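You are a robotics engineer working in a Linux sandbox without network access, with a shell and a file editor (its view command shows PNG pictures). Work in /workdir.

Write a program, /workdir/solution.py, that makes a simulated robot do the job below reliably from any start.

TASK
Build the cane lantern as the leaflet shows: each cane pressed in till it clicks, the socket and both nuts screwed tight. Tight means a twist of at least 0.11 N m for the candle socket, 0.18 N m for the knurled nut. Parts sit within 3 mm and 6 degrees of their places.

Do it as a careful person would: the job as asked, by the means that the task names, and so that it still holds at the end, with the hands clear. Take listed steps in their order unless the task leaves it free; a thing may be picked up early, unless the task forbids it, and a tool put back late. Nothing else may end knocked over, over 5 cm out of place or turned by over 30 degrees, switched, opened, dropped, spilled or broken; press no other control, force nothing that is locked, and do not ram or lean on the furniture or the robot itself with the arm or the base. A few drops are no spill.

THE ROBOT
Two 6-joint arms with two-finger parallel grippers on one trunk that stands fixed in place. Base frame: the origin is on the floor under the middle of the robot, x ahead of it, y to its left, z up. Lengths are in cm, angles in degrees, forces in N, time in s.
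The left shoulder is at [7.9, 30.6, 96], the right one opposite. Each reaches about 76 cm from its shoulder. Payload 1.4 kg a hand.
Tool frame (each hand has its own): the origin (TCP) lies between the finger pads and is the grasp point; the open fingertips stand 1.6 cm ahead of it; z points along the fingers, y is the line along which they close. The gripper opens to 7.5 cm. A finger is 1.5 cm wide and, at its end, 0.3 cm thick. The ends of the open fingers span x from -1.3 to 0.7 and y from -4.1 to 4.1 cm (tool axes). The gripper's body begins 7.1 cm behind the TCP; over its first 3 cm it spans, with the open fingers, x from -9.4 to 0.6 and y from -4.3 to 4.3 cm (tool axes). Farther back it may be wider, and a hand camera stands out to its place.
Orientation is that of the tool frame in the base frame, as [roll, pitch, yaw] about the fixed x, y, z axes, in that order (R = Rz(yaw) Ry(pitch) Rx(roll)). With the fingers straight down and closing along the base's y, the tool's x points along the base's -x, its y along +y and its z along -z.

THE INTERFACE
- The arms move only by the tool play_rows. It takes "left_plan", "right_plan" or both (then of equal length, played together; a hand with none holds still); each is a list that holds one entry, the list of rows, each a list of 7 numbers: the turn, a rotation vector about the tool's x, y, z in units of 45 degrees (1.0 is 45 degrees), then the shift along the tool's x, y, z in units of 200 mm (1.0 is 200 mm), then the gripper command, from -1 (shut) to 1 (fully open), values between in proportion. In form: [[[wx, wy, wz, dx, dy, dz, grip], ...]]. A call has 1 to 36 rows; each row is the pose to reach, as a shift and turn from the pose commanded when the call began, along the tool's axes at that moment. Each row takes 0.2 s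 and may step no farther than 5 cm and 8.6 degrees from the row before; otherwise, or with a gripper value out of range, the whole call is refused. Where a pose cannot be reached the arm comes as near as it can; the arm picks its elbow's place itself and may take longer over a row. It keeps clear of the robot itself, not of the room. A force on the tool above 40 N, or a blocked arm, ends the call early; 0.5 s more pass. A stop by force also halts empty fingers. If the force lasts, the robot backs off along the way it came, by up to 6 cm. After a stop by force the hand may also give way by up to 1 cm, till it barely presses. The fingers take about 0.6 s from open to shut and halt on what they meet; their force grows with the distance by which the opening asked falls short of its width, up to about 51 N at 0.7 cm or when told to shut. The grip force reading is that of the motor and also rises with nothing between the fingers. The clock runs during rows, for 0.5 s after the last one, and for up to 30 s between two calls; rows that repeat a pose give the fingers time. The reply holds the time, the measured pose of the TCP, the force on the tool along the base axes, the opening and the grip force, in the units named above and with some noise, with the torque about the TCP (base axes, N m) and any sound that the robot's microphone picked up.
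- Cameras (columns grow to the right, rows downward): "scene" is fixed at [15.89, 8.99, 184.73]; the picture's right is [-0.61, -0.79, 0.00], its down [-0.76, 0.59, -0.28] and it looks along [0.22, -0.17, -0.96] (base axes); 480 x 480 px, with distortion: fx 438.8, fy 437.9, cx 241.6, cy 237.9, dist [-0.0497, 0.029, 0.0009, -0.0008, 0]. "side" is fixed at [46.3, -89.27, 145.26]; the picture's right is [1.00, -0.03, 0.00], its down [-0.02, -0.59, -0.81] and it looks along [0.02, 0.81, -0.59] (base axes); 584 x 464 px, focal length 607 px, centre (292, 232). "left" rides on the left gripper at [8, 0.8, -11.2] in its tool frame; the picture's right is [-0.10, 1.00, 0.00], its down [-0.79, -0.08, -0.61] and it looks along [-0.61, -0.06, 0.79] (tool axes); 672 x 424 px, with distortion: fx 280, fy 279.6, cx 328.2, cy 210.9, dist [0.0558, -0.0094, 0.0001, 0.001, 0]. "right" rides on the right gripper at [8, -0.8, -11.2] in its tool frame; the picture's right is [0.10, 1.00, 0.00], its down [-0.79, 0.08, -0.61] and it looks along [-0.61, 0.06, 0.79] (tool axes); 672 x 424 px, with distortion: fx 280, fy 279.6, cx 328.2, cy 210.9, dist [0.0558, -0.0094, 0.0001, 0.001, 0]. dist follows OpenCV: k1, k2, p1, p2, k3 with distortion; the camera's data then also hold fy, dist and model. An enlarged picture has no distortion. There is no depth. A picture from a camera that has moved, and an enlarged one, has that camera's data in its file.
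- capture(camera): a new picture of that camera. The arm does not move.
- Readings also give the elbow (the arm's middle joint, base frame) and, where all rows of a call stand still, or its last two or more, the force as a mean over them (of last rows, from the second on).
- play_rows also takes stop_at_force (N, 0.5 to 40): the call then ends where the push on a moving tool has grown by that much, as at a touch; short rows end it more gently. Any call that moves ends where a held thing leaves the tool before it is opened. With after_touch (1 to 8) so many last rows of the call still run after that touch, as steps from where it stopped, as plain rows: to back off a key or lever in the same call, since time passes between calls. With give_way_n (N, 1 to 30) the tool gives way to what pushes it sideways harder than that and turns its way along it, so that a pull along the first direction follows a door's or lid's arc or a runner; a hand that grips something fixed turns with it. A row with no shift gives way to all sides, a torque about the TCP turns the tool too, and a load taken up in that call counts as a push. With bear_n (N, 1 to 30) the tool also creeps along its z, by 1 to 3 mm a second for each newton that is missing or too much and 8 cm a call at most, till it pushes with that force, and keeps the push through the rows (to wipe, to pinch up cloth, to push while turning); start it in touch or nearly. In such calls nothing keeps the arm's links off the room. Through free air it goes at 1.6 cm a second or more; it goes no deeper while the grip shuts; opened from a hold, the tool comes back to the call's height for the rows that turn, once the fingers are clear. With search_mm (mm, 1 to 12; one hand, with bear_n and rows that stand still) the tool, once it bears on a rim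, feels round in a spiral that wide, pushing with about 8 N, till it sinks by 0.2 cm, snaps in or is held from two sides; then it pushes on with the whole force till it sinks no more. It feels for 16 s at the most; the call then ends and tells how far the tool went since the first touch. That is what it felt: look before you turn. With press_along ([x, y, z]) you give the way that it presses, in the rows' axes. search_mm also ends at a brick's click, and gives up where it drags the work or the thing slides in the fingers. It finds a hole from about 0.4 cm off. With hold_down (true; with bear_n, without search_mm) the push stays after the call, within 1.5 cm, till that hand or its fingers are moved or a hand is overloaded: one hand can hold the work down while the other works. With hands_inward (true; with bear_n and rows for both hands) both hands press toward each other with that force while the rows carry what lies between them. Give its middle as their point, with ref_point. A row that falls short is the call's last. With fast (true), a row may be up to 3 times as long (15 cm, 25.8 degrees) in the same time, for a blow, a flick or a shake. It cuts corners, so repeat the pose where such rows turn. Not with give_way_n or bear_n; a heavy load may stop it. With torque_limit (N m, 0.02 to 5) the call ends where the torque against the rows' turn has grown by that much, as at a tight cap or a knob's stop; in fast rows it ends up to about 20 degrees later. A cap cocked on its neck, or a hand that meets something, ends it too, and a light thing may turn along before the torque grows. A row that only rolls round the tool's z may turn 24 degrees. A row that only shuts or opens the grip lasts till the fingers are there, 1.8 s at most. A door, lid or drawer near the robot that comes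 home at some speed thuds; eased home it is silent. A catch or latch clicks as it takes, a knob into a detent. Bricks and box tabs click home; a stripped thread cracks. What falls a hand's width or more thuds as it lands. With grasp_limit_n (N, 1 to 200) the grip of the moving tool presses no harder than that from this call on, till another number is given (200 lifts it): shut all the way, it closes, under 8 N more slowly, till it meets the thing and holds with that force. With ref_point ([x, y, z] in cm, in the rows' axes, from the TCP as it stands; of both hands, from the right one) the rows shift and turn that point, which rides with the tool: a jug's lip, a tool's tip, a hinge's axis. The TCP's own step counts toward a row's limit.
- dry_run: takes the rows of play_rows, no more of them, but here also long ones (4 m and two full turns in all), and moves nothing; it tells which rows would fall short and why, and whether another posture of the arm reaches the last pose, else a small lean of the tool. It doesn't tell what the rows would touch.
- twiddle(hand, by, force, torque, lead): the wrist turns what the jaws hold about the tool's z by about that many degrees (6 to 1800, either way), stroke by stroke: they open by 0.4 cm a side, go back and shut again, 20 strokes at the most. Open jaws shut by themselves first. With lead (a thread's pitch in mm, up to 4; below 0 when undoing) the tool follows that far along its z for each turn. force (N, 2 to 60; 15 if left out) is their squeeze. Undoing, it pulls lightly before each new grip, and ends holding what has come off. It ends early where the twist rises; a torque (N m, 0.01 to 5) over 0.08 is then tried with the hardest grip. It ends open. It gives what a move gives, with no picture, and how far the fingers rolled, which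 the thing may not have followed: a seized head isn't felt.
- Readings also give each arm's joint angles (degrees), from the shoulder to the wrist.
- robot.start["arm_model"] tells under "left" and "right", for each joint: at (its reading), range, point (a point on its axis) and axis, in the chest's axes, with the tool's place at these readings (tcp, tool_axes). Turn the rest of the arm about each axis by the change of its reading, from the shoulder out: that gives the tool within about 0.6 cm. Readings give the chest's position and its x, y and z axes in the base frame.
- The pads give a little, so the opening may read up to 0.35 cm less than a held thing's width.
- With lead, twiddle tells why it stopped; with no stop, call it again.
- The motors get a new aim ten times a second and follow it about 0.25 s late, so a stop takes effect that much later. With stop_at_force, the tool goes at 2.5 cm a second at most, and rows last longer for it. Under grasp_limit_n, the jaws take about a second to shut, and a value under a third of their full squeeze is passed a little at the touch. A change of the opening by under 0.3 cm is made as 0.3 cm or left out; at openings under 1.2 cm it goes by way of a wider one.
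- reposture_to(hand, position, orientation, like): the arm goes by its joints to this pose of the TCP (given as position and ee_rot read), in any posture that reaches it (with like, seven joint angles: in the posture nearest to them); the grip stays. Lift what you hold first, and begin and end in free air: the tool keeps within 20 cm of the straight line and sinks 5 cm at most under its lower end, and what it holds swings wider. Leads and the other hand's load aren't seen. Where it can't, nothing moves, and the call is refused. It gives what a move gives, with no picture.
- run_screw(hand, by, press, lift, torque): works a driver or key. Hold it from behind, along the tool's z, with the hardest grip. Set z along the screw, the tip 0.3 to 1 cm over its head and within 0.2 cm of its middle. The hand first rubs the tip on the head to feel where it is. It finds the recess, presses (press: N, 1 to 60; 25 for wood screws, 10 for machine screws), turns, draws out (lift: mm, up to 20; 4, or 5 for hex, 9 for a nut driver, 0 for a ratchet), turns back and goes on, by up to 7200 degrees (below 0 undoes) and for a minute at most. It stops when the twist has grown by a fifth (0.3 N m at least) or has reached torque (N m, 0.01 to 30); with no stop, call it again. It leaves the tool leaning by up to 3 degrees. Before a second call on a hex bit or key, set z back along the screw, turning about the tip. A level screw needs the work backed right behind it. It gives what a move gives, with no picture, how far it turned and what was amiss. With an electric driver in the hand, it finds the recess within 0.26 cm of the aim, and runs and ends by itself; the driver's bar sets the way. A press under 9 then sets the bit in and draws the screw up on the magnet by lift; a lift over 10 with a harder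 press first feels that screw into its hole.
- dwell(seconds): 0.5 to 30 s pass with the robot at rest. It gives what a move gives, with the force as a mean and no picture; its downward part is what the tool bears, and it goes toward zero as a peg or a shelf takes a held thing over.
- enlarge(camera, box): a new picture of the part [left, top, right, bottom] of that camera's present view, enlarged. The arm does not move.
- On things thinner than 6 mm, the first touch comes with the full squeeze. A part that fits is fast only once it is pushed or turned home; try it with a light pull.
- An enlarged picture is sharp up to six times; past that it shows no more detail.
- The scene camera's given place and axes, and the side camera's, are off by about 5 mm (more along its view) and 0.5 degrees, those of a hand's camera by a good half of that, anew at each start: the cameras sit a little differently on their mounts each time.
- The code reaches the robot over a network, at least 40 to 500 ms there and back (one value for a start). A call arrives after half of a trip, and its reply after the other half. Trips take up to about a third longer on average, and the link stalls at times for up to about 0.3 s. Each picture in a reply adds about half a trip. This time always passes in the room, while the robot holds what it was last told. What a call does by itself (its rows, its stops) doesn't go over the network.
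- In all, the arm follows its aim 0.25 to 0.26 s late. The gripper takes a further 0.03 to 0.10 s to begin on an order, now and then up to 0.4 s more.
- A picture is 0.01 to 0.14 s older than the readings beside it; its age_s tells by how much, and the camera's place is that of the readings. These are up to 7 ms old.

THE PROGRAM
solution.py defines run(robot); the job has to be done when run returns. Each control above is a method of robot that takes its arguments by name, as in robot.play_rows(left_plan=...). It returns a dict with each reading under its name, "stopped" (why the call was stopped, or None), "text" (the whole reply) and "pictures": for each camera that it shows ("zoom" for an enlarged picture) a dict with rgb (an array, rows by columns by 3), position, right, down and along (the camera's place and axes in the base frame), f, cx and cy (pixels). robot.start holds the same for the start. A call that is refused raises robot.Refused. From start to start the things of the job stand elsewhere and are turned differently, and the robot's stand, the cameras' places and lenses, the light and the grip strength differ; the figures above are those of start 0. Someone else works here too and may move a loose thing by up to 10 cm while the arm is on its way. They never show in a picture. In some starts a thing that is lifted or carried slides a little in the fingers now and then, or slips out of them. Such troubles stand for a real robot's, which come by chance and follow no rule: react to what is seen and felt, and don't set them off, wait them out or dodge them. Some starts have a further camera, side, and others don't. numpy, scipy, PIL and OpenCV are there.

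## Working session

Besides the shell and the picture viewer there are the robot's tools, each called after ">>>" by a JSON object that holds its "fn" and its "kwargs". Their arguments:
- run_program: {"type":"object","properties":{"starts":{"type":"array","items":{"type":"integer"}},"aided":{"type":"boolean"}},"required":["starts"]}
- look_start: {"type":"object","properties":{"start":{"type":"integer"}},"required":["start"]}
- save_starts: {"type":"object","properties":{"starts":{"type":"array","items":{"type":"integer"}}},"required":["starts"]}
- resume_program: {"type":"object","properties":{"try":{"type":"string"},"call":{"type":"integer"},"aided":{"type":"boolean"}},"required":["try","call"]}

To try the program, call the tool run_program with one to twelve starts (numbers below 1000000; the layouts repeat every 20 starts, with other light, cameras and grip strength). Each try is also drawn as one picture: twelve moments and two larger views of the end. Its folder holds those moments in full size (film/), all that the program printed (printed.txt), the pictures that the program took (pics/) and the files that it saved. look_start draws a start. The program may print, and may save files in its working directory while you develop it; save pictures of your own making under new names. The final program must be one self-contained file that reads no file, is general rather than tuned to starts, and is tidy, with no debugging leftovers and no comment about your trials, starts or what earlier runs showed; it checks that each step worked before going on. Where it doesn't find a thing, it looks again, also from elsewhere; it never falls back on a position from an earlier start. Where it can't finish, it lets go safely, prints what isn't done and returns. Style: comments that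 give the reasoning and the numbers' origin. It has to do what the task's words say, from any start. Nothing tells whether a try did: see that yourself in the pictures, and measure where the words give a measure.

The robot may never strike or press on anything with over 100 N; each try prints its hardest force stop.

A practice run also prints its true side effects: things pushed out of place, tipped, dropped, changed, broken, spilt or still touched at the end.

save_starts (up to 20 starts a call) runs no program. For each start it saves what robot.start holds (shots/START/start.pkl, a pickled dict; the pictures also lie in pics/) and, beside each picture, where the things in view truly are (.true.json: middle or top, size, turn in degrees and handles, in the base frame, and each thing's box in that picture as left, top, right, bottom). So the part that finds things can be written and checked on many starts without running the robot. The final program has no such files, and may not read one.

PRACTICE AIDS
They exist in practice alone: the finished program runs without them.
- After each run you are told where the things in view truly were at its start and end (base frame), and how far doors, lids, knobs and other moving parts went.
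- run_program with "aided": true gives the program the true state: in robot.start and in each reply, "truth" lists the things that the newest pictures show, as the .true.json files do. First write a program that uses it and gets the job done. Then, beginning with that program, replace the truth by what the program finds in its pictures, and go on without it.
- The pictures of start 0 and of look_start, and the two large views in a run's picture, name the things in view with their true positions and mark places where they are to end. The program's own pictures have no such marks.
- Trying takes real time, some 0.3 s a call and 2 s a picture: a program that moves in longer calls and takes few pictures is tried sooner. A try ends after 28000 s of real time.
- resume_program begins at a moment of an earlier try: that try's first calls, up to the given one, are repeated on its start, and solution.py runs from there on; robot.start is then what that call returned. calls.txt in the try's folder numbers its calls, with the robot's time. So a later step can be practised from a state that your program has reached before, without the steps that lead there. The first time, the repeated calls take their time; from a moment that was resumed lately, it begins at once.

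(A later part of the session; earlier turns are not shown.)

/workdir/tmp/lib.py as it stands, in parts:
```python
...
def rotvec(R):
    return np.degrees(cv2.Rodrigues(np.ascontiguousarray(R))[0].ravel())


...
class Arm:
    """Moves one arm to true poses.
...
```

>>> {"fn": "run_program", "kwargs": {"starts": [2,3,4,6,7,10,13,14,16,17,18,19]}}

```text
start 2: the program ran to its end; ended at 12 s after 11 calls; force stops 0; side effects: none; picture: runs/008_start2/film.png
truly, at the start (base frame, cm): lantern foot middle [53.2, 1.5, 79.0], turned 5.0 degrees; short candle middle [47.2, -39.2, 75.9], turned -145.0 degrees; lantern glass middle [77.6, -25.2, 77.8], turned 21.0 degrees; lantern ring middle [38.2, 21.6, 74.7], turned -14.0 degrees; candle socket middle [50.3, -12.6, 75.5], turned -38.0 degrees; lantern cane middle [39.5, 33.0, 78.7], turned -90.0 degrees; lantern cane middle [43.3, 33.0, 78.7], turned -90.0 degrees; lantern cane middle [47.1, 33.0, 78.7], turned -90.0 degrees; lantern cane middle [50.9, 33.0, 78.7], turned -90.0 degrees; lantern cane middle [54.7, 33.0, 78.7], turned -90.0 degrees; lantern cane middle [58.5, 33.0, 78.7], turned -90.0 degrees; lantern cane middle [39.5, -29.0, 78.7], turned -90.0 degrees; lantern cane middle [43.3, -29.0, 78.7], turned -90.0 degrees; lantern cane middle [47.1, -29.0, 78.7], turned -90.0 degrees; lantern cane middle [50.9, -29.0, 78.7], turned -90.0 degrees; lantern cane middle [54.7, -29.0, 78.7], turned -90.0 degrees
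truly, at the end (base frame, cm): lantern foot middle [53.2, 1.5, 79.0], turned 5.0 degrees; short candle middle [47.2, -39.2, 75.9], turned -145.0 degrees; lantern glass middle [77.6, -25.2, 77.8], turned 21.0 degrees; lantern ring middle [38.2, 21.6, 74.7], turned -14.0 degrees; candle socket middle [50.3, -12.6, 75.5], turned -38.0 degrees; lantern cane middle [39.5, 33.0, 78.7], turned -90.0 degrees; lantern cane middle [43.3, 33.0, 78.7], turned -90.0 degrees; lantern cane middle [47.1, 33.0, 78.7], turned -90.0 degrees; lantern cane middle [50.9, 33.0, 78.7], turned -90.0 degrees; lantern cane middle [54.7, 33.0, 78.7], turned -90.0 degrees; lantern cane middle [58.5, 33.0, 78.7], turned -90.0 degrees; lantern cane middle [39.5, -29.0, 78.7], turned -90.0 degrees; lantern cane middle [43.3, -29.0, 78.7], turned -90.0 degrees; lantern cane middle [47.1, -29.0, 78.7], turned -90.0 degrees; lantern cane middle [50.9, -29.0, 78.7], turned -90.0 degrees; lantern cane middle [54.7, -29.0, 78.7], turned -90.0 degrees

start 3: the program ran to its end; ended at 8 s after 11 calls; force stops 0; side effects: none; picture: runs/008_start3/film.png
truly, at the start (base frame, cm): lantern foot middle [50.3, -11.6, 79.0], turned -107.0 degrees; short candle middle [28.7, -7.9, 75.9], turned 103.0 degrees; lantern glass middle [48.3, -30.0, 77.8], turned 99.0 degrees; lantern ring middle [44.7, 10.2, 74.7], turned -81.0 degrees; candle socket middle [30.9, -22.6, 75.5], turned -147.0 degrees; lantern cane middle [34.5, 23.0, 78.7], turned -90.0 degrees; lantern cane middle [38.3, 23.0, 78.7], turned -90.0 degrees; lantern cane middle [42.1, 23.0, 78.7], turned -90.0 degrees; lantern cane middle [45.9, 23.0, 78.7], turned -90.0 degrees; lantern cane middle [49.7, 23.0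, 78.7], turned -90.0 degrees; lantern cane middle [53.5, 23.0, 78.7], turned -90.0 degrees; lantern cane middle [34.5, -39.0, 78.7], turned -90.0 degrees; lantern cane middle [38.3, -39.0, 78.7], turned -90.0 degrees; lantern cane middle [42.1, -39.0, 78.7], turned -90.0 degrees; lantern cane middle [45.9, -39.0, 78.7], turned -90.0 degrees; lantern cane middle [49.7, -39.0, 78.7], turned -90.0 degrees
truly, at the end (base frame, cm): lantern foot middle [50.3, -11.6, 79.0], turned -107.0 degrees; short candle middle [28.7, -7.9, 75.9], turned 103.0 degrees; lantern glass middle [48.3, -30.0, 77.8], turned 99.0 degrees; lantern ring middle [44.7, 10.2, 74.7], turned -81.0 degrees; candle socket middle [30.9, -22.6, 75.5], turned -147.0 degrees; lantern cane middle [34.5, 23.0, 78.7], turned -90.0 degrees; lantern cane middle [38.3, 23.0, 78.7], turned -90.0 degrees; lantern cane middle [42.1, 23.0, 78.7], turned -90.0 degrees; lantern cane middle [45.9, 23.0, 78.7], turned -90.0 degrees; lantern cane middle [49.7, 23.0, 78.7], turned -90.0 degrees; lantern cane middle [53.5, 23.0, 78.7], turned -90.0 degrees; lantern cane middle [34.5, -39.0, 78.7], turned -90.0 degrees; lantern cane middle [38.3, -39.0, 78.7], turned -90.0 degrees; lantern cane middle [42.1, -39.0, 78.7], turned -90.0 degrees; lantern cane middle [45.9, -39.0, 78.7], turned -90.0 degrees; lantern cane middle [49.7, -39.0, 78.7], turned -90.0 degrees

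start 4: the program ran to its end; ended at 7 s after 11 calls; force stops 0; side effects: none; picture: runs/008_start4/film.png
truly, at the start (base frame, cm): lantern foot middle [50.5, 5.4, 79.0], turned 34.0 degrees; short candle middle [34.5, 9.2, 75.9], turned 40.0 degrees; lantern glass middle [60.1, -29.7, 77.8], turned -117.0 degrees; lantern ring middle [38.1, 28.1, 74.7], turned -70.0 degrees; candle socket middle [36.6, -29.2, 75.5], turned -47.0 degrees; lantern cane middle [34.5, 43.0, 78.7], turned -90.0 degrees; lantern cane middle [38.3, 43.0, 78.7], turned -90.0 degrees; lantern cane middle [42.1, 43.0, 78.7], turned -90.0 degrees; lantern cane middle [45.9, 43.0, 78.7], turned -90.0 degrees; lantern cane middle [49.7, 43.0, 78.7], turned -90.0 degrees; lantern cane middle [53.5, 43.0, 78.7], turned -90.0 degrees; lantern cane middle [34.5, -19.0, 78.7], turned -90.0 degrees; lantern cane middle [38.3, -19.0, 78.7], turned -90.0 degrees; lantern cane middle [42.1, -19.0, 78.7], turned -90.0 degrees; lantern cane middle [45.9, -19.0, 78.7], turned -90.0 degrees; lantern cane middle [49.7, -19.0, 78.7], turned -90.0 degrees
truly, at the end (base frame, cm): lantern foot middle [50.5, 5.4, 79.0], turned 34.0 degrees; short candle middle [34.5, 9.2, 75.9], turned 40.0 degrees; lantern glass middle [60.1, -29.7, 77.8], turned -117.0 degrees; lantern ring middle [38.1, 28.1, 74.7], turned -70.0 degrees; candle socket middle [36.6, -29.2, 75.5], turned -47.0 degrees; lantern cane middle [34.5, 43.0, 78.7], turned -90.0 degrees; lantern cane middle [38.3, 43.0, 78.7], turned -90.0 degrees; lantern cane middle [42.1, 43.0, 78.7], turned -90.0 degrees; lantern cane middle [45.9, 43.0, 78.7], turned -90.0 degrees; lantern cane middle [49.7, 43.0, 78.7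], turned -90.0 degrees; lantern cane middle [53.5, 43.0, 78.7], turned -90.0 degrees; lantern cane middle [34.5, -19.0, 78.7], turned -90.0 degrees; lantern cane middle [38.3, -19.0, 78.7], turned -90.0 degrees; lantern cane middle [42.1, -19.0, 78.7], turned -90.0 degrees; lantern cane middle [45.9, -19.0, 78.7], turned -90.0 degrees; lantern cane middle [49.7, -19.0, 78.7], turned -90.0 degrees

start 6: the program ran to its end; ended at 7 s after 11 calls; force stops 0; side effects: none; picture: runs/008_start6/film.png
truly, at the start (base frame, cm): lantern foot middle [60.4, -16.3, 79.0], turned -175.0 degrees; short candle middle [46.0, -14.2, 75.9], turned -165.0 degrees; lantern glass middle [39.0, -43.7, 77.8], turned -145.0 degrees; lantern ring middle [56.9, 12.3, 74.7], turned 50.0 degrees; candle socket middle [39.0, -3.7, 75.5], turned -86.0 degrees; lantern cane middle [39.5, 28.0, 78.7], turned -90.0 degrees; lantern cane middle [43.3, 28.0, 78.7], turned -90.0 degrees; lantern cane middle [47.1, 28.0, 78.7], turned -90.0 degrees; lantern cane middle [50.9, 28.0, 78.7], turned -90.0 degrees; lantern cane middle [54.7, 28.0, 78.7], turned -90.0 degrees; lantern cane middle [58.5, 28.0, 78.7], turned -90.0 degrees; lantern cane middle [39.5, -34.0, 78.7], turned -90.0 degrees; lantern cane middle [43.3, -34.0, 78.7], turned -90.0 degrees; lantern cane middle [47.1, -34.0, 78.7], turned -90.0 degrees; lantern cane middle [50.9, -34.0, 78.7], turned -90.0 degrees; lantern cane middle [54.7, -34.0, 78.7], turned -90.0 degrees
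truly, at the end (base frame, cm): lantern foot middle [60.4, -16.3, 79.0], turned -175.0 degrees; short candle middle [46.0, -14.2, 75.9], turned -165.0 degrees; lantern glass middle [39.0, -43.7, 77.8], turned -145.0 degrees; lantern ring middle [56.9, 12.3, 74.7], turned 50.0 degrees; candle socket middle [39.0, -3.7, 75.5], turned -86.0 degrees; lantern cane middle [39.5, 28.0, 78.7], turned -90.0 degrees; lantern cane middle [43.3, 28.0, 78.7], turned -90.0 degrees; lantern cane middle [47.1, 28.0, 78.7], turned -90.0 degrees; lantern cane middle [50.9, 28.0, 78.7], turned -90.0 degrees; lantern cane middle [54.7, 28.0, 78.7], turned -90.0 degrees; lantern cane middle [58.5, 28.0, 78.7], turned -90.0 degrees; lantern cane middle [39.5, -34.0, 78.7], turned -90.0 degrees; lantern cane middle [43.3, -34.0, 78.7], turned -90.0 degrees; lantern cane middle [47.1, -34.0, 78.7], turned -90.0 degrees; lantern cane middle [50.9, -34.0, 78.7], turned -90.0 degrees; lantern cane middle [54.7, -34.0, 78.7], turned -90.0 degrees

start 7: the program ran to its end; ended at 11 s after 11 calls; force stops 0; side effects: none; picture: runs/008_start7/film.png
truly, at the start (base frame, cm): lantern foot middle [63.1, -4.2, 79.0], turned -84.0 degrees; short candle middle [41.3, -10.5, 75.9], turned 122.0 degrees; lantern glass middle [41.7, -28.8, 77.8], turned -131.0 degrees; lantern ring middle [47.8, 28.5, 74.7], turned -60.0 degrees; candle socket middle [39.7, 2.5, 75.5], turned -81.0 degrees; lantern cane middle [39.5, 43.0, 78.7], turned -90.0 degrees; lantern cane middle [43.3, 43.0, 78.7], turned -90.0 degrees; lantern cane middle [47.1, 43.0, 78.7], turned -90.0 degrees; lantern cane middle [50.9, 43.0, 78.7], turned -90.0 degrees; lantern cane middle [54.7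, 43.0, 78.7], turned -90.0 degrees; lantern cane middle [58.5, 43.0, 78.7], turned -90.0 degrees; lantern cane middle [39.5, -19.0, 78.7], turned -90.0 degrees; lantern cane middle [43.3, -19.0, 78.7], turned -90.0 degrees; lantern cane middle [47.1, -19.0, 78.7], turned -90.0 degrees; lantern cane middle [50.9, -19.0, 78.7], turned -90.0 degrees; lantern cane middle [54.7, -19.0, 78.7], turned -90.0 degrees
truly, at the end (base frame, cm): lantern foot middle [63.1, -4.2, 79.0], turned -84.0 degrees; short candle middle [41.3, -10.5, 75.9], turned 122.0 degrees; lantern glass middle [41.7, -28.8, 77.8], turned -131.0 degrees; lantern ring middle [47.8, 28.5, 74.7], turned -60.0 degrees; candle socket middle [39.7, 2.5, 75.5], turned -81.0 degrees; lantern cane middle [39.5, 43.0, 78.7], turned -90.0 degrees; lantern cane middle [43.3, 43.0, 78.7], turned -90.0 degrees; lantern cane middle [47.1, 43.0, 78.7], turned -90.0 degrees; lantern cane middle [50.9, 43.0, 78.7], turned -90.0 degrees; lantern cane middle [54.7, 43.0, 78.7], turned -90.0 degrees; lantern cane middle [58.5, 43.0, 78.7], turned -90.0 degrees; lantern cane middle [39.5, -19.0, 78.7], turned -90.0 degrees; lantern cane middle [43.3, -19.0, 78.7], turned -90.0 degrees; lantern cane middle [47.1, -19.0, 78.7], turned -90.0 degrees; lantern cane middle [50.9, -19.0, 78.7], turned -90.0 degrees; lantern cane middle [54.7, -19.0, 78.7], turned -90.0 degrees

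start 10: the program ran to its end; ended at 7 s after 11 calls; force stops 0; side effects: none; picture: runs/008_start10/film.png
truly, at the start (base frame, cm): lantern foot middle [52.7, -12.8, 79.0], turned -30.0 degrees; short candle middle [67.4, -29.5, 75.9], turned 67.0 degrees; lantern glass middle [61.9, 3.6, 77.8], turned -151.0 degrees; lantern ring middle [42.6, 10.0, 74.7], turned 96.0 degrees; candle socket middle [31.8, -17.9, 75.5], turned 70.0 degrees; lantern cane middle [34.5, 23.0, 78.7], turned -90.0 degrees; lantern cane middle [38.3, 23.0, 78.7], turned -90.0 degrees; lantern cane middle [42.1, 23.0, 78.7], turned -90.0 degrees; lantern cane middle [45.9, 23.0, 78.7], turned -90.0 degrees; lantern cane middle [49.7, 23.0, 78.7], turned -90.0 degrees; lantern cane middle [53.5, 23.0, 78.7], turned -90.0 degrees; lantern cane middle [34.5, -39.0, 78.7], turned -90.0 degrees; lantern cane middle [38.3, -39.0, 78.7], turned -90.0 degrees; lantern cane middle [42.1, -39.0, 78.7], turned -90.0 degrees; lantern cane middle [45.9, -39.0, 78.7], turned -90.0 degrees; lantern cane middle [49.7, -39.0, 78.7], turned -90.0 degrees
truly, at the end (base frame, cm): lantern foot middle [52.7, -12.8, 79.0], turned -30.0 degrees; short candle middle [67.4, -29.5, 75.9], turned 67.0 degrees; lantern glass middle [61.9, 3.6, 77.8], turned -151.0 degrees; lantern ring middle [42.6, 10.0, 74.7], turned 96.0 degrees; candle socket middle [31.8, -17.9, 75.5], turned 70.0 degrees; lantern cane middle [34.5, 23.0, 78.7], turned -90.0 degrees; lantern cane middle [38.3, 23.0, 78.7], turned -90.0 degrees; lantern cane middle [42.1, 23.0, 78.7], turned -90.0 degrees; lantern cane middle [45.9, 23.0, 78.7], turned -90.0 degrees; lantern cane middle [49.7, 23.0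, 78.7], turned -90.0 degrees; lantern cane middle [53.5, 23.0, 78.7], turned -90.0 degrees; lantern cane middle [34.5, -39.0, 78.7], turned -90.0 degrees; lantern cane middle [38.3, -39.0, 78.7], turned -90.0 degrees; lantern cane middle [42.1, -39.0, 78.7], turned -90.0 degrees; lantern cane middle [45.9, -39.0, 78.7], turned -90.0 degrees; lantern cane middle [49.7, -39.0, 78.7], turned -90.0 degrees

start 13: the program ran to its end; ended at 11 s after 11 calls; force stops 0; side effects: none; picture: runs/008_start13/film.png
truly, at the start (base frame, cm): lantern foot middle [35.6, 12.0, 79.0], turned 0.0 degrees; short candle middle [52.3, -19.0, 75.9], turned 100.0 degrees; lantern glass middle [56.4, -27.8, 77.8], turned 36.0 degrees; lantern ring middle [34.3, 29.8, 74.7], turned -88.0 degrees; candle socket middle [30.6, -9.1, 75.5], turned 91.0 degrees; lantern cane middle [29.5, 43.0, 78.7], turned -90.0 degrees; lantern cane middle [33.3, 43.0, 78.7], turned -90.0 degrees; lantern cane middle [37.1, 43.0, 78.7], turned -90.0 degrees; lantern cane middle [40.9, 43.0, 78.7], turned -90.0 degrees; lantern cane middle [44.7, 43.0, 78.7], turned -90.0 degrees; lantern cane middle [48.5, 43.0, 78.7], turned -90.0 degrees; lantern cane middle [29.5, -19.0, 78.7], turned -90.0 degrees; lantern cane middle [33.3, -19.0, 78.7], turned -90.0 degrees; lantern cane middle [37.1, -19.0, 78.7], turned -90.0 degrees; lantern cane middle [40.9, -19.0, 78.7], turned -90.0 degrees; lantern cane middle [44.7, -19.0, 78.7], turned -90.0 degrees
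truly, at the end (base frame, cm): lantern foot middle [35.6, 12.0, 79.0], turned 0.0 degrees; short candle middle [52.3, -19.0, 75.9], turned 100.0 degrees; lantern glass middle [56.4, -27.8, 77.8], turned 36.0 degrees; lantern ring middle [34.3, 29.8, 74.7], turned -88.0 degrees; candle socket middle [30.6, -9.1, 75.5], turned 91.0 degrees; lantern cane middle [29.5, 43.0, 78.7], turned -90.0 degrees; lantern cane middle [33.3, 43.0, 78.7], turned -90.0 degrees; lantern cane middle [37.1, 43.0, 78.7], turned -90.0 degrees; lantern cane middle [40.9, 43.0, 78.7], turned -90.0 degrees; lantern cane middle [44.7, 43.0, 78.7], turned -90.0 degrees; lantern cane middle [48.5, 43.0, 78.7], turned -90.0 degrees; lantern cane middle [29.5, -19.0, 78.7], turned -90.0 degrees; lantern cane middle [33.3, -19.0, 78.7], turned -90.0 degrees; lantern cane middle [37.1, -19.0, 78.7], turned -90.0 degrees; lantern cane middle [40.9, -19.0, 78.7], turned -90.0 degrees; lantern cane middle [44.7, -19.0, 78.7], turned -90.0 degrees

start 14: the program ran to its end; ended at 9 s after 11 calls; force stops 0; side effects: none; picture: runs/008_start14/film.png
truly, at the start (base frame, cm): lantern foot middle [53.4, -9.3, 79.0], turned 103.0 degrees; short candle middle [48.7, -26.8, 75.9], turned -82.0 degrees; lantern glass middle [73.1, -5.5, 77.8], turned -49.0 degrees; lantern ring middle [50.4, 10.2, 74.7], turned -85.0 degrees; candle socket middle [45.9, -49.7, 75.5], turned 99.0 degrees; lantern cane middle [44.5, 23.0, 78.7], turned -90.0 degrees; lantern cane middle [48.3, 23.0, 78.7], turned -90.0 degrees; lantern cane middle [52.1, 23.0, 78.7], turned -90.0 degrees; lantern cane middle [55.9, 23.0, 78.7], turned -90.0 degrees; lantern cane middle [59.7, 23.0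, 78.7], turned -90.0 degrees; lantern cane middle [63.5, 23.0, 78.7], turned -90.0 degrees; lantern cane middle [44.5, -39.0, 78.7], turned -90.0 degrees; lantern cane middle [48.3, -39.0, 78.7], turned -90.0 degrees; lantern cane middle [52.1, -39.0, 78.7], turned -90.0 degrees; lantern cane middle [55.9, -39.0, 78.7], turned -90.0 degrees; lantern cane middle [59.7, -39.0, 78.7], turned -90.0 degrees
truly, at the end (base frame, cm): lantern foot middle [53.4, -9.3, 79.0], turned 103.0 degrees; short candle middle [48.7, -26.8, 75.9], turned -82.0 degrees; lantern glass middle [73.1, -5.5, 77.8], turned -49.0 degrees; lantern ring middle [50.4, 10.2, 74.7], turned -85.0 degrees; candle socket middle [45.9, -49.7, 75.5], turned 99.0 degrees; lantern cane middle [44.5, 23.0, 78.7], turned -90.0 degrees; lantern cane middle [48.3, 23.0, 78.7], turned -90.0 degrees; lantern cane middle [52.1, 23.0, 78.7], turned -90.0 degrees; lantern cane middle [55.9, 23.0, 78.7], turned -90.0 degrees; lantern cane middle [59.7, 23.0, 78.7], turned -90.0 degrees; lantern cane middle [63.5, 23.0, 78.7], turned -90.0 degrees; lantern cane middle [44.5, -39.0, 78.7], turned -90.0 degrees; lantern cane middle [48.3, -39.0, 78.7], turned -90.0 degrees; lantern cane middle [52.1, -39.0, 78.7], turned -90.0 degrees; lantern cane middle [55.9, -39.0, 78.7], turned -90.0 degrees; lantern cane middle [59.7, -39.0, 78.7], turned -90.0 degrees

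start 16: the program ran to its end; ended at 11 s after 11 calls; force stops 0; side effects: none; picture: runs/008_start16/film.png
truly, at the start (base frame, cm): lantern foot middle [55.5, -14.1, 79.0], turned -94.0 degrees; short candle middle [52.8, -48.5, 75.9], turned -66.0 degrees; lantern glass middle [56.2, -30.2, 77.8], turned -46.0 degrees; lantern ring middle [49.0, 9.4, 74.7], turned -63.0 degrees; candle socket middle [40.2, -24.5, 75.5], turned -158.0 degrees; lantern cane middle [44.5, 23.0, 78.7], turned -90.0 degrees; lantern cane middle [48.3, 23.0, 78.7], turned -90.0 degrees; lantern cane middle [52.1, 23.0, 78.7], turned -90.0 degrees; lantern cane middle [55.9, 23.0, 78.7], turned -90.0 degrees; lantern cane middle [59.7, 23.0, 78.7], turned -90.0 degrees; lantern cane middle [63.5, 23.0, 78.7], turned -90.0 degrees; lantern cane middle [44.5, -39.0, 78.7], turned -90.0 degrees; lantern cane middle [48.3, -39.0, 78.7], turned -90.0 degrees; lantern cane middle [52.1, -39.0, 78.7], turned -90.0 degrees; lantern cane middle [55.9, -39.0, 78.7], turned -90.0 degrees; lantern cane middle [59.7, -39.0, 78.7], turned -90.0 degrees
truly, at the end (base frame, cm): lantern foot middle [55.5, -14.1, 79.0], turned -94.0 degrees; short candle middle [52.8, -48.5, 75.9], turned -66.0 degrees; lantern glass middle [56.2, -30.2, 77.8], turned -46.0 degrees; lantern ring middle [49.0, 9.4, 74.7], turned -63.0 degrees; candle socket middle [40.2, -24.5, 75.5], turned -158.0 degrees; lantern cane middle [44.5, 23.0, 78.7], turned -90.0 degrees; lantern cane middle [48.3, 23.0, 78.7], turned -90.0 degrees; lantern cane middle [52.1, 23.0, 78.7], turned -90.0 degrees; lantern cane middle [55.9, 23.0, 78.7], turned -90.0 degrees; lantern cane middle [59.7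, 23.0, 78.7], turned -90.0 degrees; lantern cane middle [63.5, 23.0, 78.7], turned -90.0 degrees; lantern cane middle [44.5, -39.0, 78.7], turned -90.0 degrees; lantern cane middle [48.3, -39.0, 78.7], turned -90.0 degrees; lantern cane middle [52.1, -39.0, 78.7], turned -90.0 degrees; lantern cane middle [55.9, -39.0, 78.7], turned -90.0 degrees; lantern cane middle [59.7, -39.0, 78.7], turned -90.0 degrees

start 17: the program ran to its end; ended at 11 s after 11 calls; force stops 0; side effects: none; picture: runs/008_start17/film.png
truly, at the start (base frame, cm): lantern foot middle [47.9, 1.2, 79.0], turned -99.0 degrees; short candle middle [71.7, 7.4, 75.9], turned -56.0 degrees; lantern glass middle [51.4, -17.5, 77.8], turned 70.0 degrees; lantern ring middle [42.4, 20.7, 74.7], turned -84.0 degrees; candle socket middle [37.6, -14.4, 75.5], turned -128.0 degrees; lantern cane middle [39.5, 33.0, 78.7], turned -90.0 degrees; lantern cane middle [43.3, 33.0, 78.7], turned -90.0 degrees; lantern cane middle [47.1, 33.0, 78.7], turned -90.0 degrees; lantern cane middle [50.9, 33.0, 78.7], turned -90.0 degrees; lantern cane middle [54.7, 33.0, 78.7], turned -90.0 degrees; lantern cane middle [58.5, 33.0, 78.7], turned -90.0 degrees; lantern cane middle [39.5, -29.0, 78.7], turned -90.0 degrees; lantern cane middle [43.3, -29.0, 78.7], turned -90.0 degrees; lantern cane middle [47.1, -29.0, 78.7], turned -90.0 degrees; lantern cane middle [50.9, -29.0, 78.7], turned -90.0 degrees; lantern cane middle [54.7, -29.0, 78.7], turned -90.0 degrees
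truly, at the end (base frame, cm): lantern foot middle [47.9, 1.2, 79.0], turned -99.0 degrees; short candle middle [71.7, 7.4, 75.9], turned -56.0 degrees; lantern glass middle [51.4, -17.5, 77.8], turned 70.0 degrees; lantern ring middle [42.4, 20.7, 74.7], turned -84.0 degrees; candle socket middle [37.6, -14.4, 75.5], turned -128.0 degrees; lantern cane middle [39.5, 33.0, 78.7], turned -90.0 degrees; lantern cane middle [43.3, 33.0, 78.7], turned -90.0 degrees; lantern cane middle [47.1, 33.0, 78.7], turned -90.0 degrees; lantern cane middle [50.9, 33.0, 78.7], turned -90.0 degrees; lantern cane middle [54.7, 33.0, 78.7], turned -90.0 degrees; lantern cane middle [58.5, 33.0, 78.7], turned -90.0 degrees; lantern cane middle [39.5, -29.0, 78.7], turned -90.0 degrees; lantern cane middle [43.3, -29.0, 78.7], turned -90.0 degrees; lantern cane middle [47.1, -29.0, 78.7], turned -90.0 degrees; lantern cane middle [50.9, -29.0, 78.7], turned -90.0 degrees; lantern cane middle [54.7, -29.0, 78.7], turned -90.0 degrees

start 18: the program ran to its end; ended at 9 s after 11 calls; force stops 0; side effects: none; picture: runs/008_start18/film.png
truly, at the start (base frame, cm): lantern foot middle [48.0, 4.0, 79.0], turned -83.0 degrees; short candle middle [58.9, -33.6, 75.9], turned 89.0 degrees; lantern glass middle [68.3, 1.9, 77.8], turned 155.0 degrees; lantern ring middle [47.0, 23.7, 74.7], turned -96.0 degrees; candle socket middle [51.3, -14.7, 75.5], turned -141.0 degrees; lantern cane middle [44.5, 38.0, 78.7], turned -90.0 degrees; lantern cane middle [48.3, 38.0, 78.7], turned -90.0 degrees; lantern cane middle [52.1, 38.0, 78.7], turned -90.0 degrees; lantern cane middle [55.9, 38.0, 78.7], turned -90.0 degrees; lantern cane middle [59.7, 38.0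, 78.7], turned -90.0 degrees; lantern cane middle [63.5, 38.0, 78.7], turned -90.0 degrees; lantern cane middle [44.5, -24.0, 78.7], turned -90.0 degrees; lantern cane middle [48.3, -24.0, 78.7], turned -90.0 degrees; lantern cane middle [52.1, -24.0, 78.7], turned -90.0 degrees; lantern cane middle [55.9, -24.0, 78.7], turned -90.0 degrees; lantern cane middle [59.7, -24.0, 78.7], turned -90.0 degrees
truly, at the end (base frame, cm): lantern foot middle [48.0, 4.0, 79.0], turned -83.0 degrees; short candle middle [58.9, -33.6, 75.9], turned 89.0 degrees; lantern glass middle [68.3, 1.9, 77.8], turned 155.0 degrees; lantern ring middle [47.0, 23.7, 74.7], turned -96.0 degrees; candle socket middle [51.3, -14.7, 75.5], turned -141.0 degrees; lantern cane middle [44.5, 38.0, 78.7], turned -90.0 degrees; lantern cane middle [48.3, 38.0, 78.7], turned -90.0 degrees; lantern cane middle [52.1, 38.0, 78.7], turned -90.0 degrees; lantern cane middle [55.9, 38.0, 78.7], turned -90.0 degrees; lantern cane middle [59.7, 38.0, 78.7], turned -90.0 degrees; lantern cane middle [63.5, 38.0, 78.7], turned -90.0 degrees; lantern cane middle [44.5, -24.0, 78.7], turned -90.0 degrees; lantern cane middle [48.3, -24.0, 78.7], turned -90.0 degrees; lantern cane middle [52.1, -24.0, 78.7], turned -90.0 degrees; lantern cane middle [55.9, -24.0, 78.7], turned -90.0 degrees; lantern cane middle [59.7, -24.0, 78.7], turned -90.0 degrees

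start 19: the program ran to its end; ended at 9 s after 11 calls; force stops 0; side effects: none; picture: runs/008_start19/film.png
truly, at the start (base frame, cm): lantern foot middle [51.1, 8.8, 79.0], turned -160.0 degrees; short candle middle [27.4, -24.3, 75.9], turned 18.0 degrees; lantern glass middle [28.4, 17.9, 77.8], turned 21.0 degrees; lantern ring middle [36.7, 31.0, 74.7], turned -89.0 degrees; candle socket middle [56.8, -13.7, 75.5], turned 115.0 degrees; lantern cane middle [29.5, 43.0, 78.7], turned -90.0 degrees; lantern cane middle [33.3, 43.0, 78.7], turned -90.0 degrees; lantern cane middle [37.1, 43.0, 78.7], turned -90.0 degrees; lantern cane middle [40.9, 43.0, 78.7], turned -90.0 degrees; lantern cane middle [44.7, 43.0, 78.7], turned -90.0 degrees; lantern cane middle [48.5, 43.0, 78.7], turned -90.0 degrees; lantern cane middle [29.5, -19.0, 78.7], turned -90.0 degrees; lantern cane middle [33.3, -19.0, 78.7], turned -90.0 degrees; lantern cane middle [37.1, -19.0, 78.7], turned -90.0 degrees; lantern cane middle [40.9, -19.0, 78.7], turned -90.0 degrees; lantern cane middle [44.7, -19.0, 78.7], turned -90.0 degrees
truly, at the end (base frame, cm): lantern foot middle [51.1, 8.8, 79.0], turned -160.0 degrees; short candle middle [27.4, -24.3, 75.9], turned 18.0 degrees; lantern glass middle [28.4, 17.9, 77.8], turned 21.0 degrees; lantern ring middle [36.7, 31.0, 74.7], turned -89.0 degrees; candle socket middle [56.8, -13.7, 75.5], turned 115.0 degrees; lantern cane middle [29.5, 43.0, 78.7], turned -90.0 degrees; lantern cane middle [33.3, 43.0, 78.7], turned -90.0 degrees; lantern cane middle [37.1, 43.0, 78.7], turned -90.0 degrees; lantern cane middle [40.9, 43.0, 78.7], turned -90.0 degrees; lantern cane middle [44.7, 43.0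, 78.7], turned -90.0 degrees; lantern cane middle [48.5, 43.0, 78.7], turned -90.0 degrees; lantern cane middle [29.5, -19.0, 78.7], turned -90.0 degrees; lantern cane middle [33.3, -19.0, 78.7], turned -90.0 degrees; lantern cane middle [37.1, -19.0, 78.7], turned -90.0 degrees; lantern cane middle [40.9, -19.0, 78.7], turned -90.0 degrees; lantern cane middle [44.7, -19.0, 78.7], turned -90.0 degrees
```

```bash
cd /workdir; cat > t3.py <<'EOF'
exec(open('tmp/lib.py').read())
import pickle,time
np.set_printoptions(precision=2,suppress=True,linewidth=200)
ims=[]
for i in range(20):
    class R: start=pickle.load(open(f'shots/{i}/start.pkl','rb'))
    o=[]
    for s in('left','right'):
        a=Arm(R,s);
        if i==0: globals()[s]=a.stated_seat
        o+=[a.stated_seat[:3,3],rotvec(a.stated_seat[:3,:3]@globals()[s][:3,:3].T),a.lens['f'],a.lens['cx'],a.lens['cy']]
        if i<10: ims.append(cv2.resize(a.lens['rgb'][150:230,230:430],None,fx=2,fy=2))
    print(i,*o)
cv2.imwrite('tmp/a.png',np.vstack([np.hstack(ims[k:k+4]) for k in range(0,20,4)])[...,::-1])
EOF
python3 t3.py
```

```text
0 [  8.04   0.7  -11.23] [0. 0. 0.] 280.0 328.2 210.9 [  7.91  -0.93 -11.04] [0. 0. 0.] 280.0 328.2 210.9
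1 [  7.95   0.71 -11.24] [-0.09  0.11 -0.1 ] 280.0 328.2 210.9 [  7.82  -0.73 -11.03] [ 0.03  0.18 -0.08] 280.0 328.2 210.9
2 [  8.02   0.7  -11.22] [-0.11 -0.02 -0.09] 280.0 328.2 210.9 [  7.87  -0.84 -11.06] [ 0.02 -0.04 -0.11] 280.0 328.2 210.9
3 [  7.93   0.86 -11.23] [-0.09  0.03 -0.07] 280.0 328.2 210.9 [  8.06  -0.62 -11.05] [-0.03  0.08 -0.1 ] 280.0 328.2 210.9
4 [  8.02   0.84 -11.22] [-0.1   0.05 -0.15] 280.0 328.2 210.9 [  8.14  -0.78 -11.07] [-0.09  0.03 -0.05] 280.0 328.2 210.9
5 [  8.     0.89 -11.18] [-0.19  0.03 -0.04] 280.0 328.2 210.9 [  8.18  -0.69 -11.03] [-0.08  0.1  -0.06] 280.0 328.2 210.9
6 [  8.09   0.74 -11.23] [-0.   -0.01 -0.09] 280.0 328.2 210.9 [  7.92  -0.93 -11.03] [ 0.08  0.09 -0.1 ] 280.0 328.2 210.9
7 [  8.01   0.86 -11.21] [-0.06 -0.01 -0.12] 280.0 328.2 210.9 [  8.15  -0.66 -11.04] [ 0.05  0.03 -0.05] 280.0 328.2 210.9
8 [  7.92   0.78 -11.22] [-0.1  -0.03 -0.05] 280.0 328.2 210.9 [  8.    -0.64 -10.95] [-0.06  0.08 -0.03] 280.0 328.2 210.9
9 [  8.08   0.83 -11.17] [-0.09  0.13 -0.14] 280.0 328.2 210.9 [  8.18  -0.85 -11.05] [-0.02  0.23 -0.12] 280.0 328.2 210.9
10 [  7.93   0.73 -11.18] [ 0.08  0.1  -0.17] 280.0 328.2 210.9 [  7.87  -0.75 -11.04] [ 0.05  0.11 -0.14] 280.0 328.2 210.9
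11 [  8.1   0.8 -11.2] [-0.01  0.14 -0.21] 280.0 328.2 210.9 [  8.09  -0.9  -11.01] [-0.01  0.19 -0.14] 280.0 328.2 210.9
12 [  8.01   0.9  -11.21] [ 0.    0.01 -0.15] 280.0 328.2 210.9 [  8.2   -0.72 -11.  ] [ 0.03  0.14 -0.09] 280.0 328.2 210.9
13 [  8.01   0.67 -11.19] [-0.04  0.07 -0.03] 280.0 328.2 210.9 [  7.79  -0.76 -11.01] [ 0.01  0.05 -0.02] 280.0 328.2 210.9
14 [  7.94   0.89 -11.21] [-0.04 -0.02 -0.16] 280.0 328.2 210.9 [  8.1   -0.7  -11.03] [-0.01  0.08 -0.18] 280.0 328.2 210.9
15 [  7.98   0.68 -11.21] [-0.05 -0.01 -0.03] 280.0 328.2 210.9 [  7.84  -0.83 -11.04] [-0.02 -0.   -0.07] 280.0 328.2 210.9
16 [  7.93   0.74 -11.23] [-0.04  0.01 -0.14] 280.0 328.2 210.9 [  7.84  -0.7  -11.02] [ 0.05  0.08 -0.15] 280.0 328.2 210.9
17 [  7.93   0.79 -11.19] [-0.14  0.02 -0.14] 280.0 328.2 210.9 [  7.95  -0.66 -11.05] [-0.08  0.11 -0.06] 280.0 328.2 210.9
18 [  8.03   0.86 -11.21] [-0.14  0.12 -0.18] 280.0 328.2 210.9 [  8.2   -0.77 -11.05] [-0.1   0.21 -0.2 ] 280.0 328.2 210.9
19 [  8.02   0.68 -11.22] [-0.12  0.01 -0.12] 280.0 328.2 210.9 [  7.85  -0.84 -11.05] [-0.13  0.02 -0.12] 280.0 328.2 210.9
```

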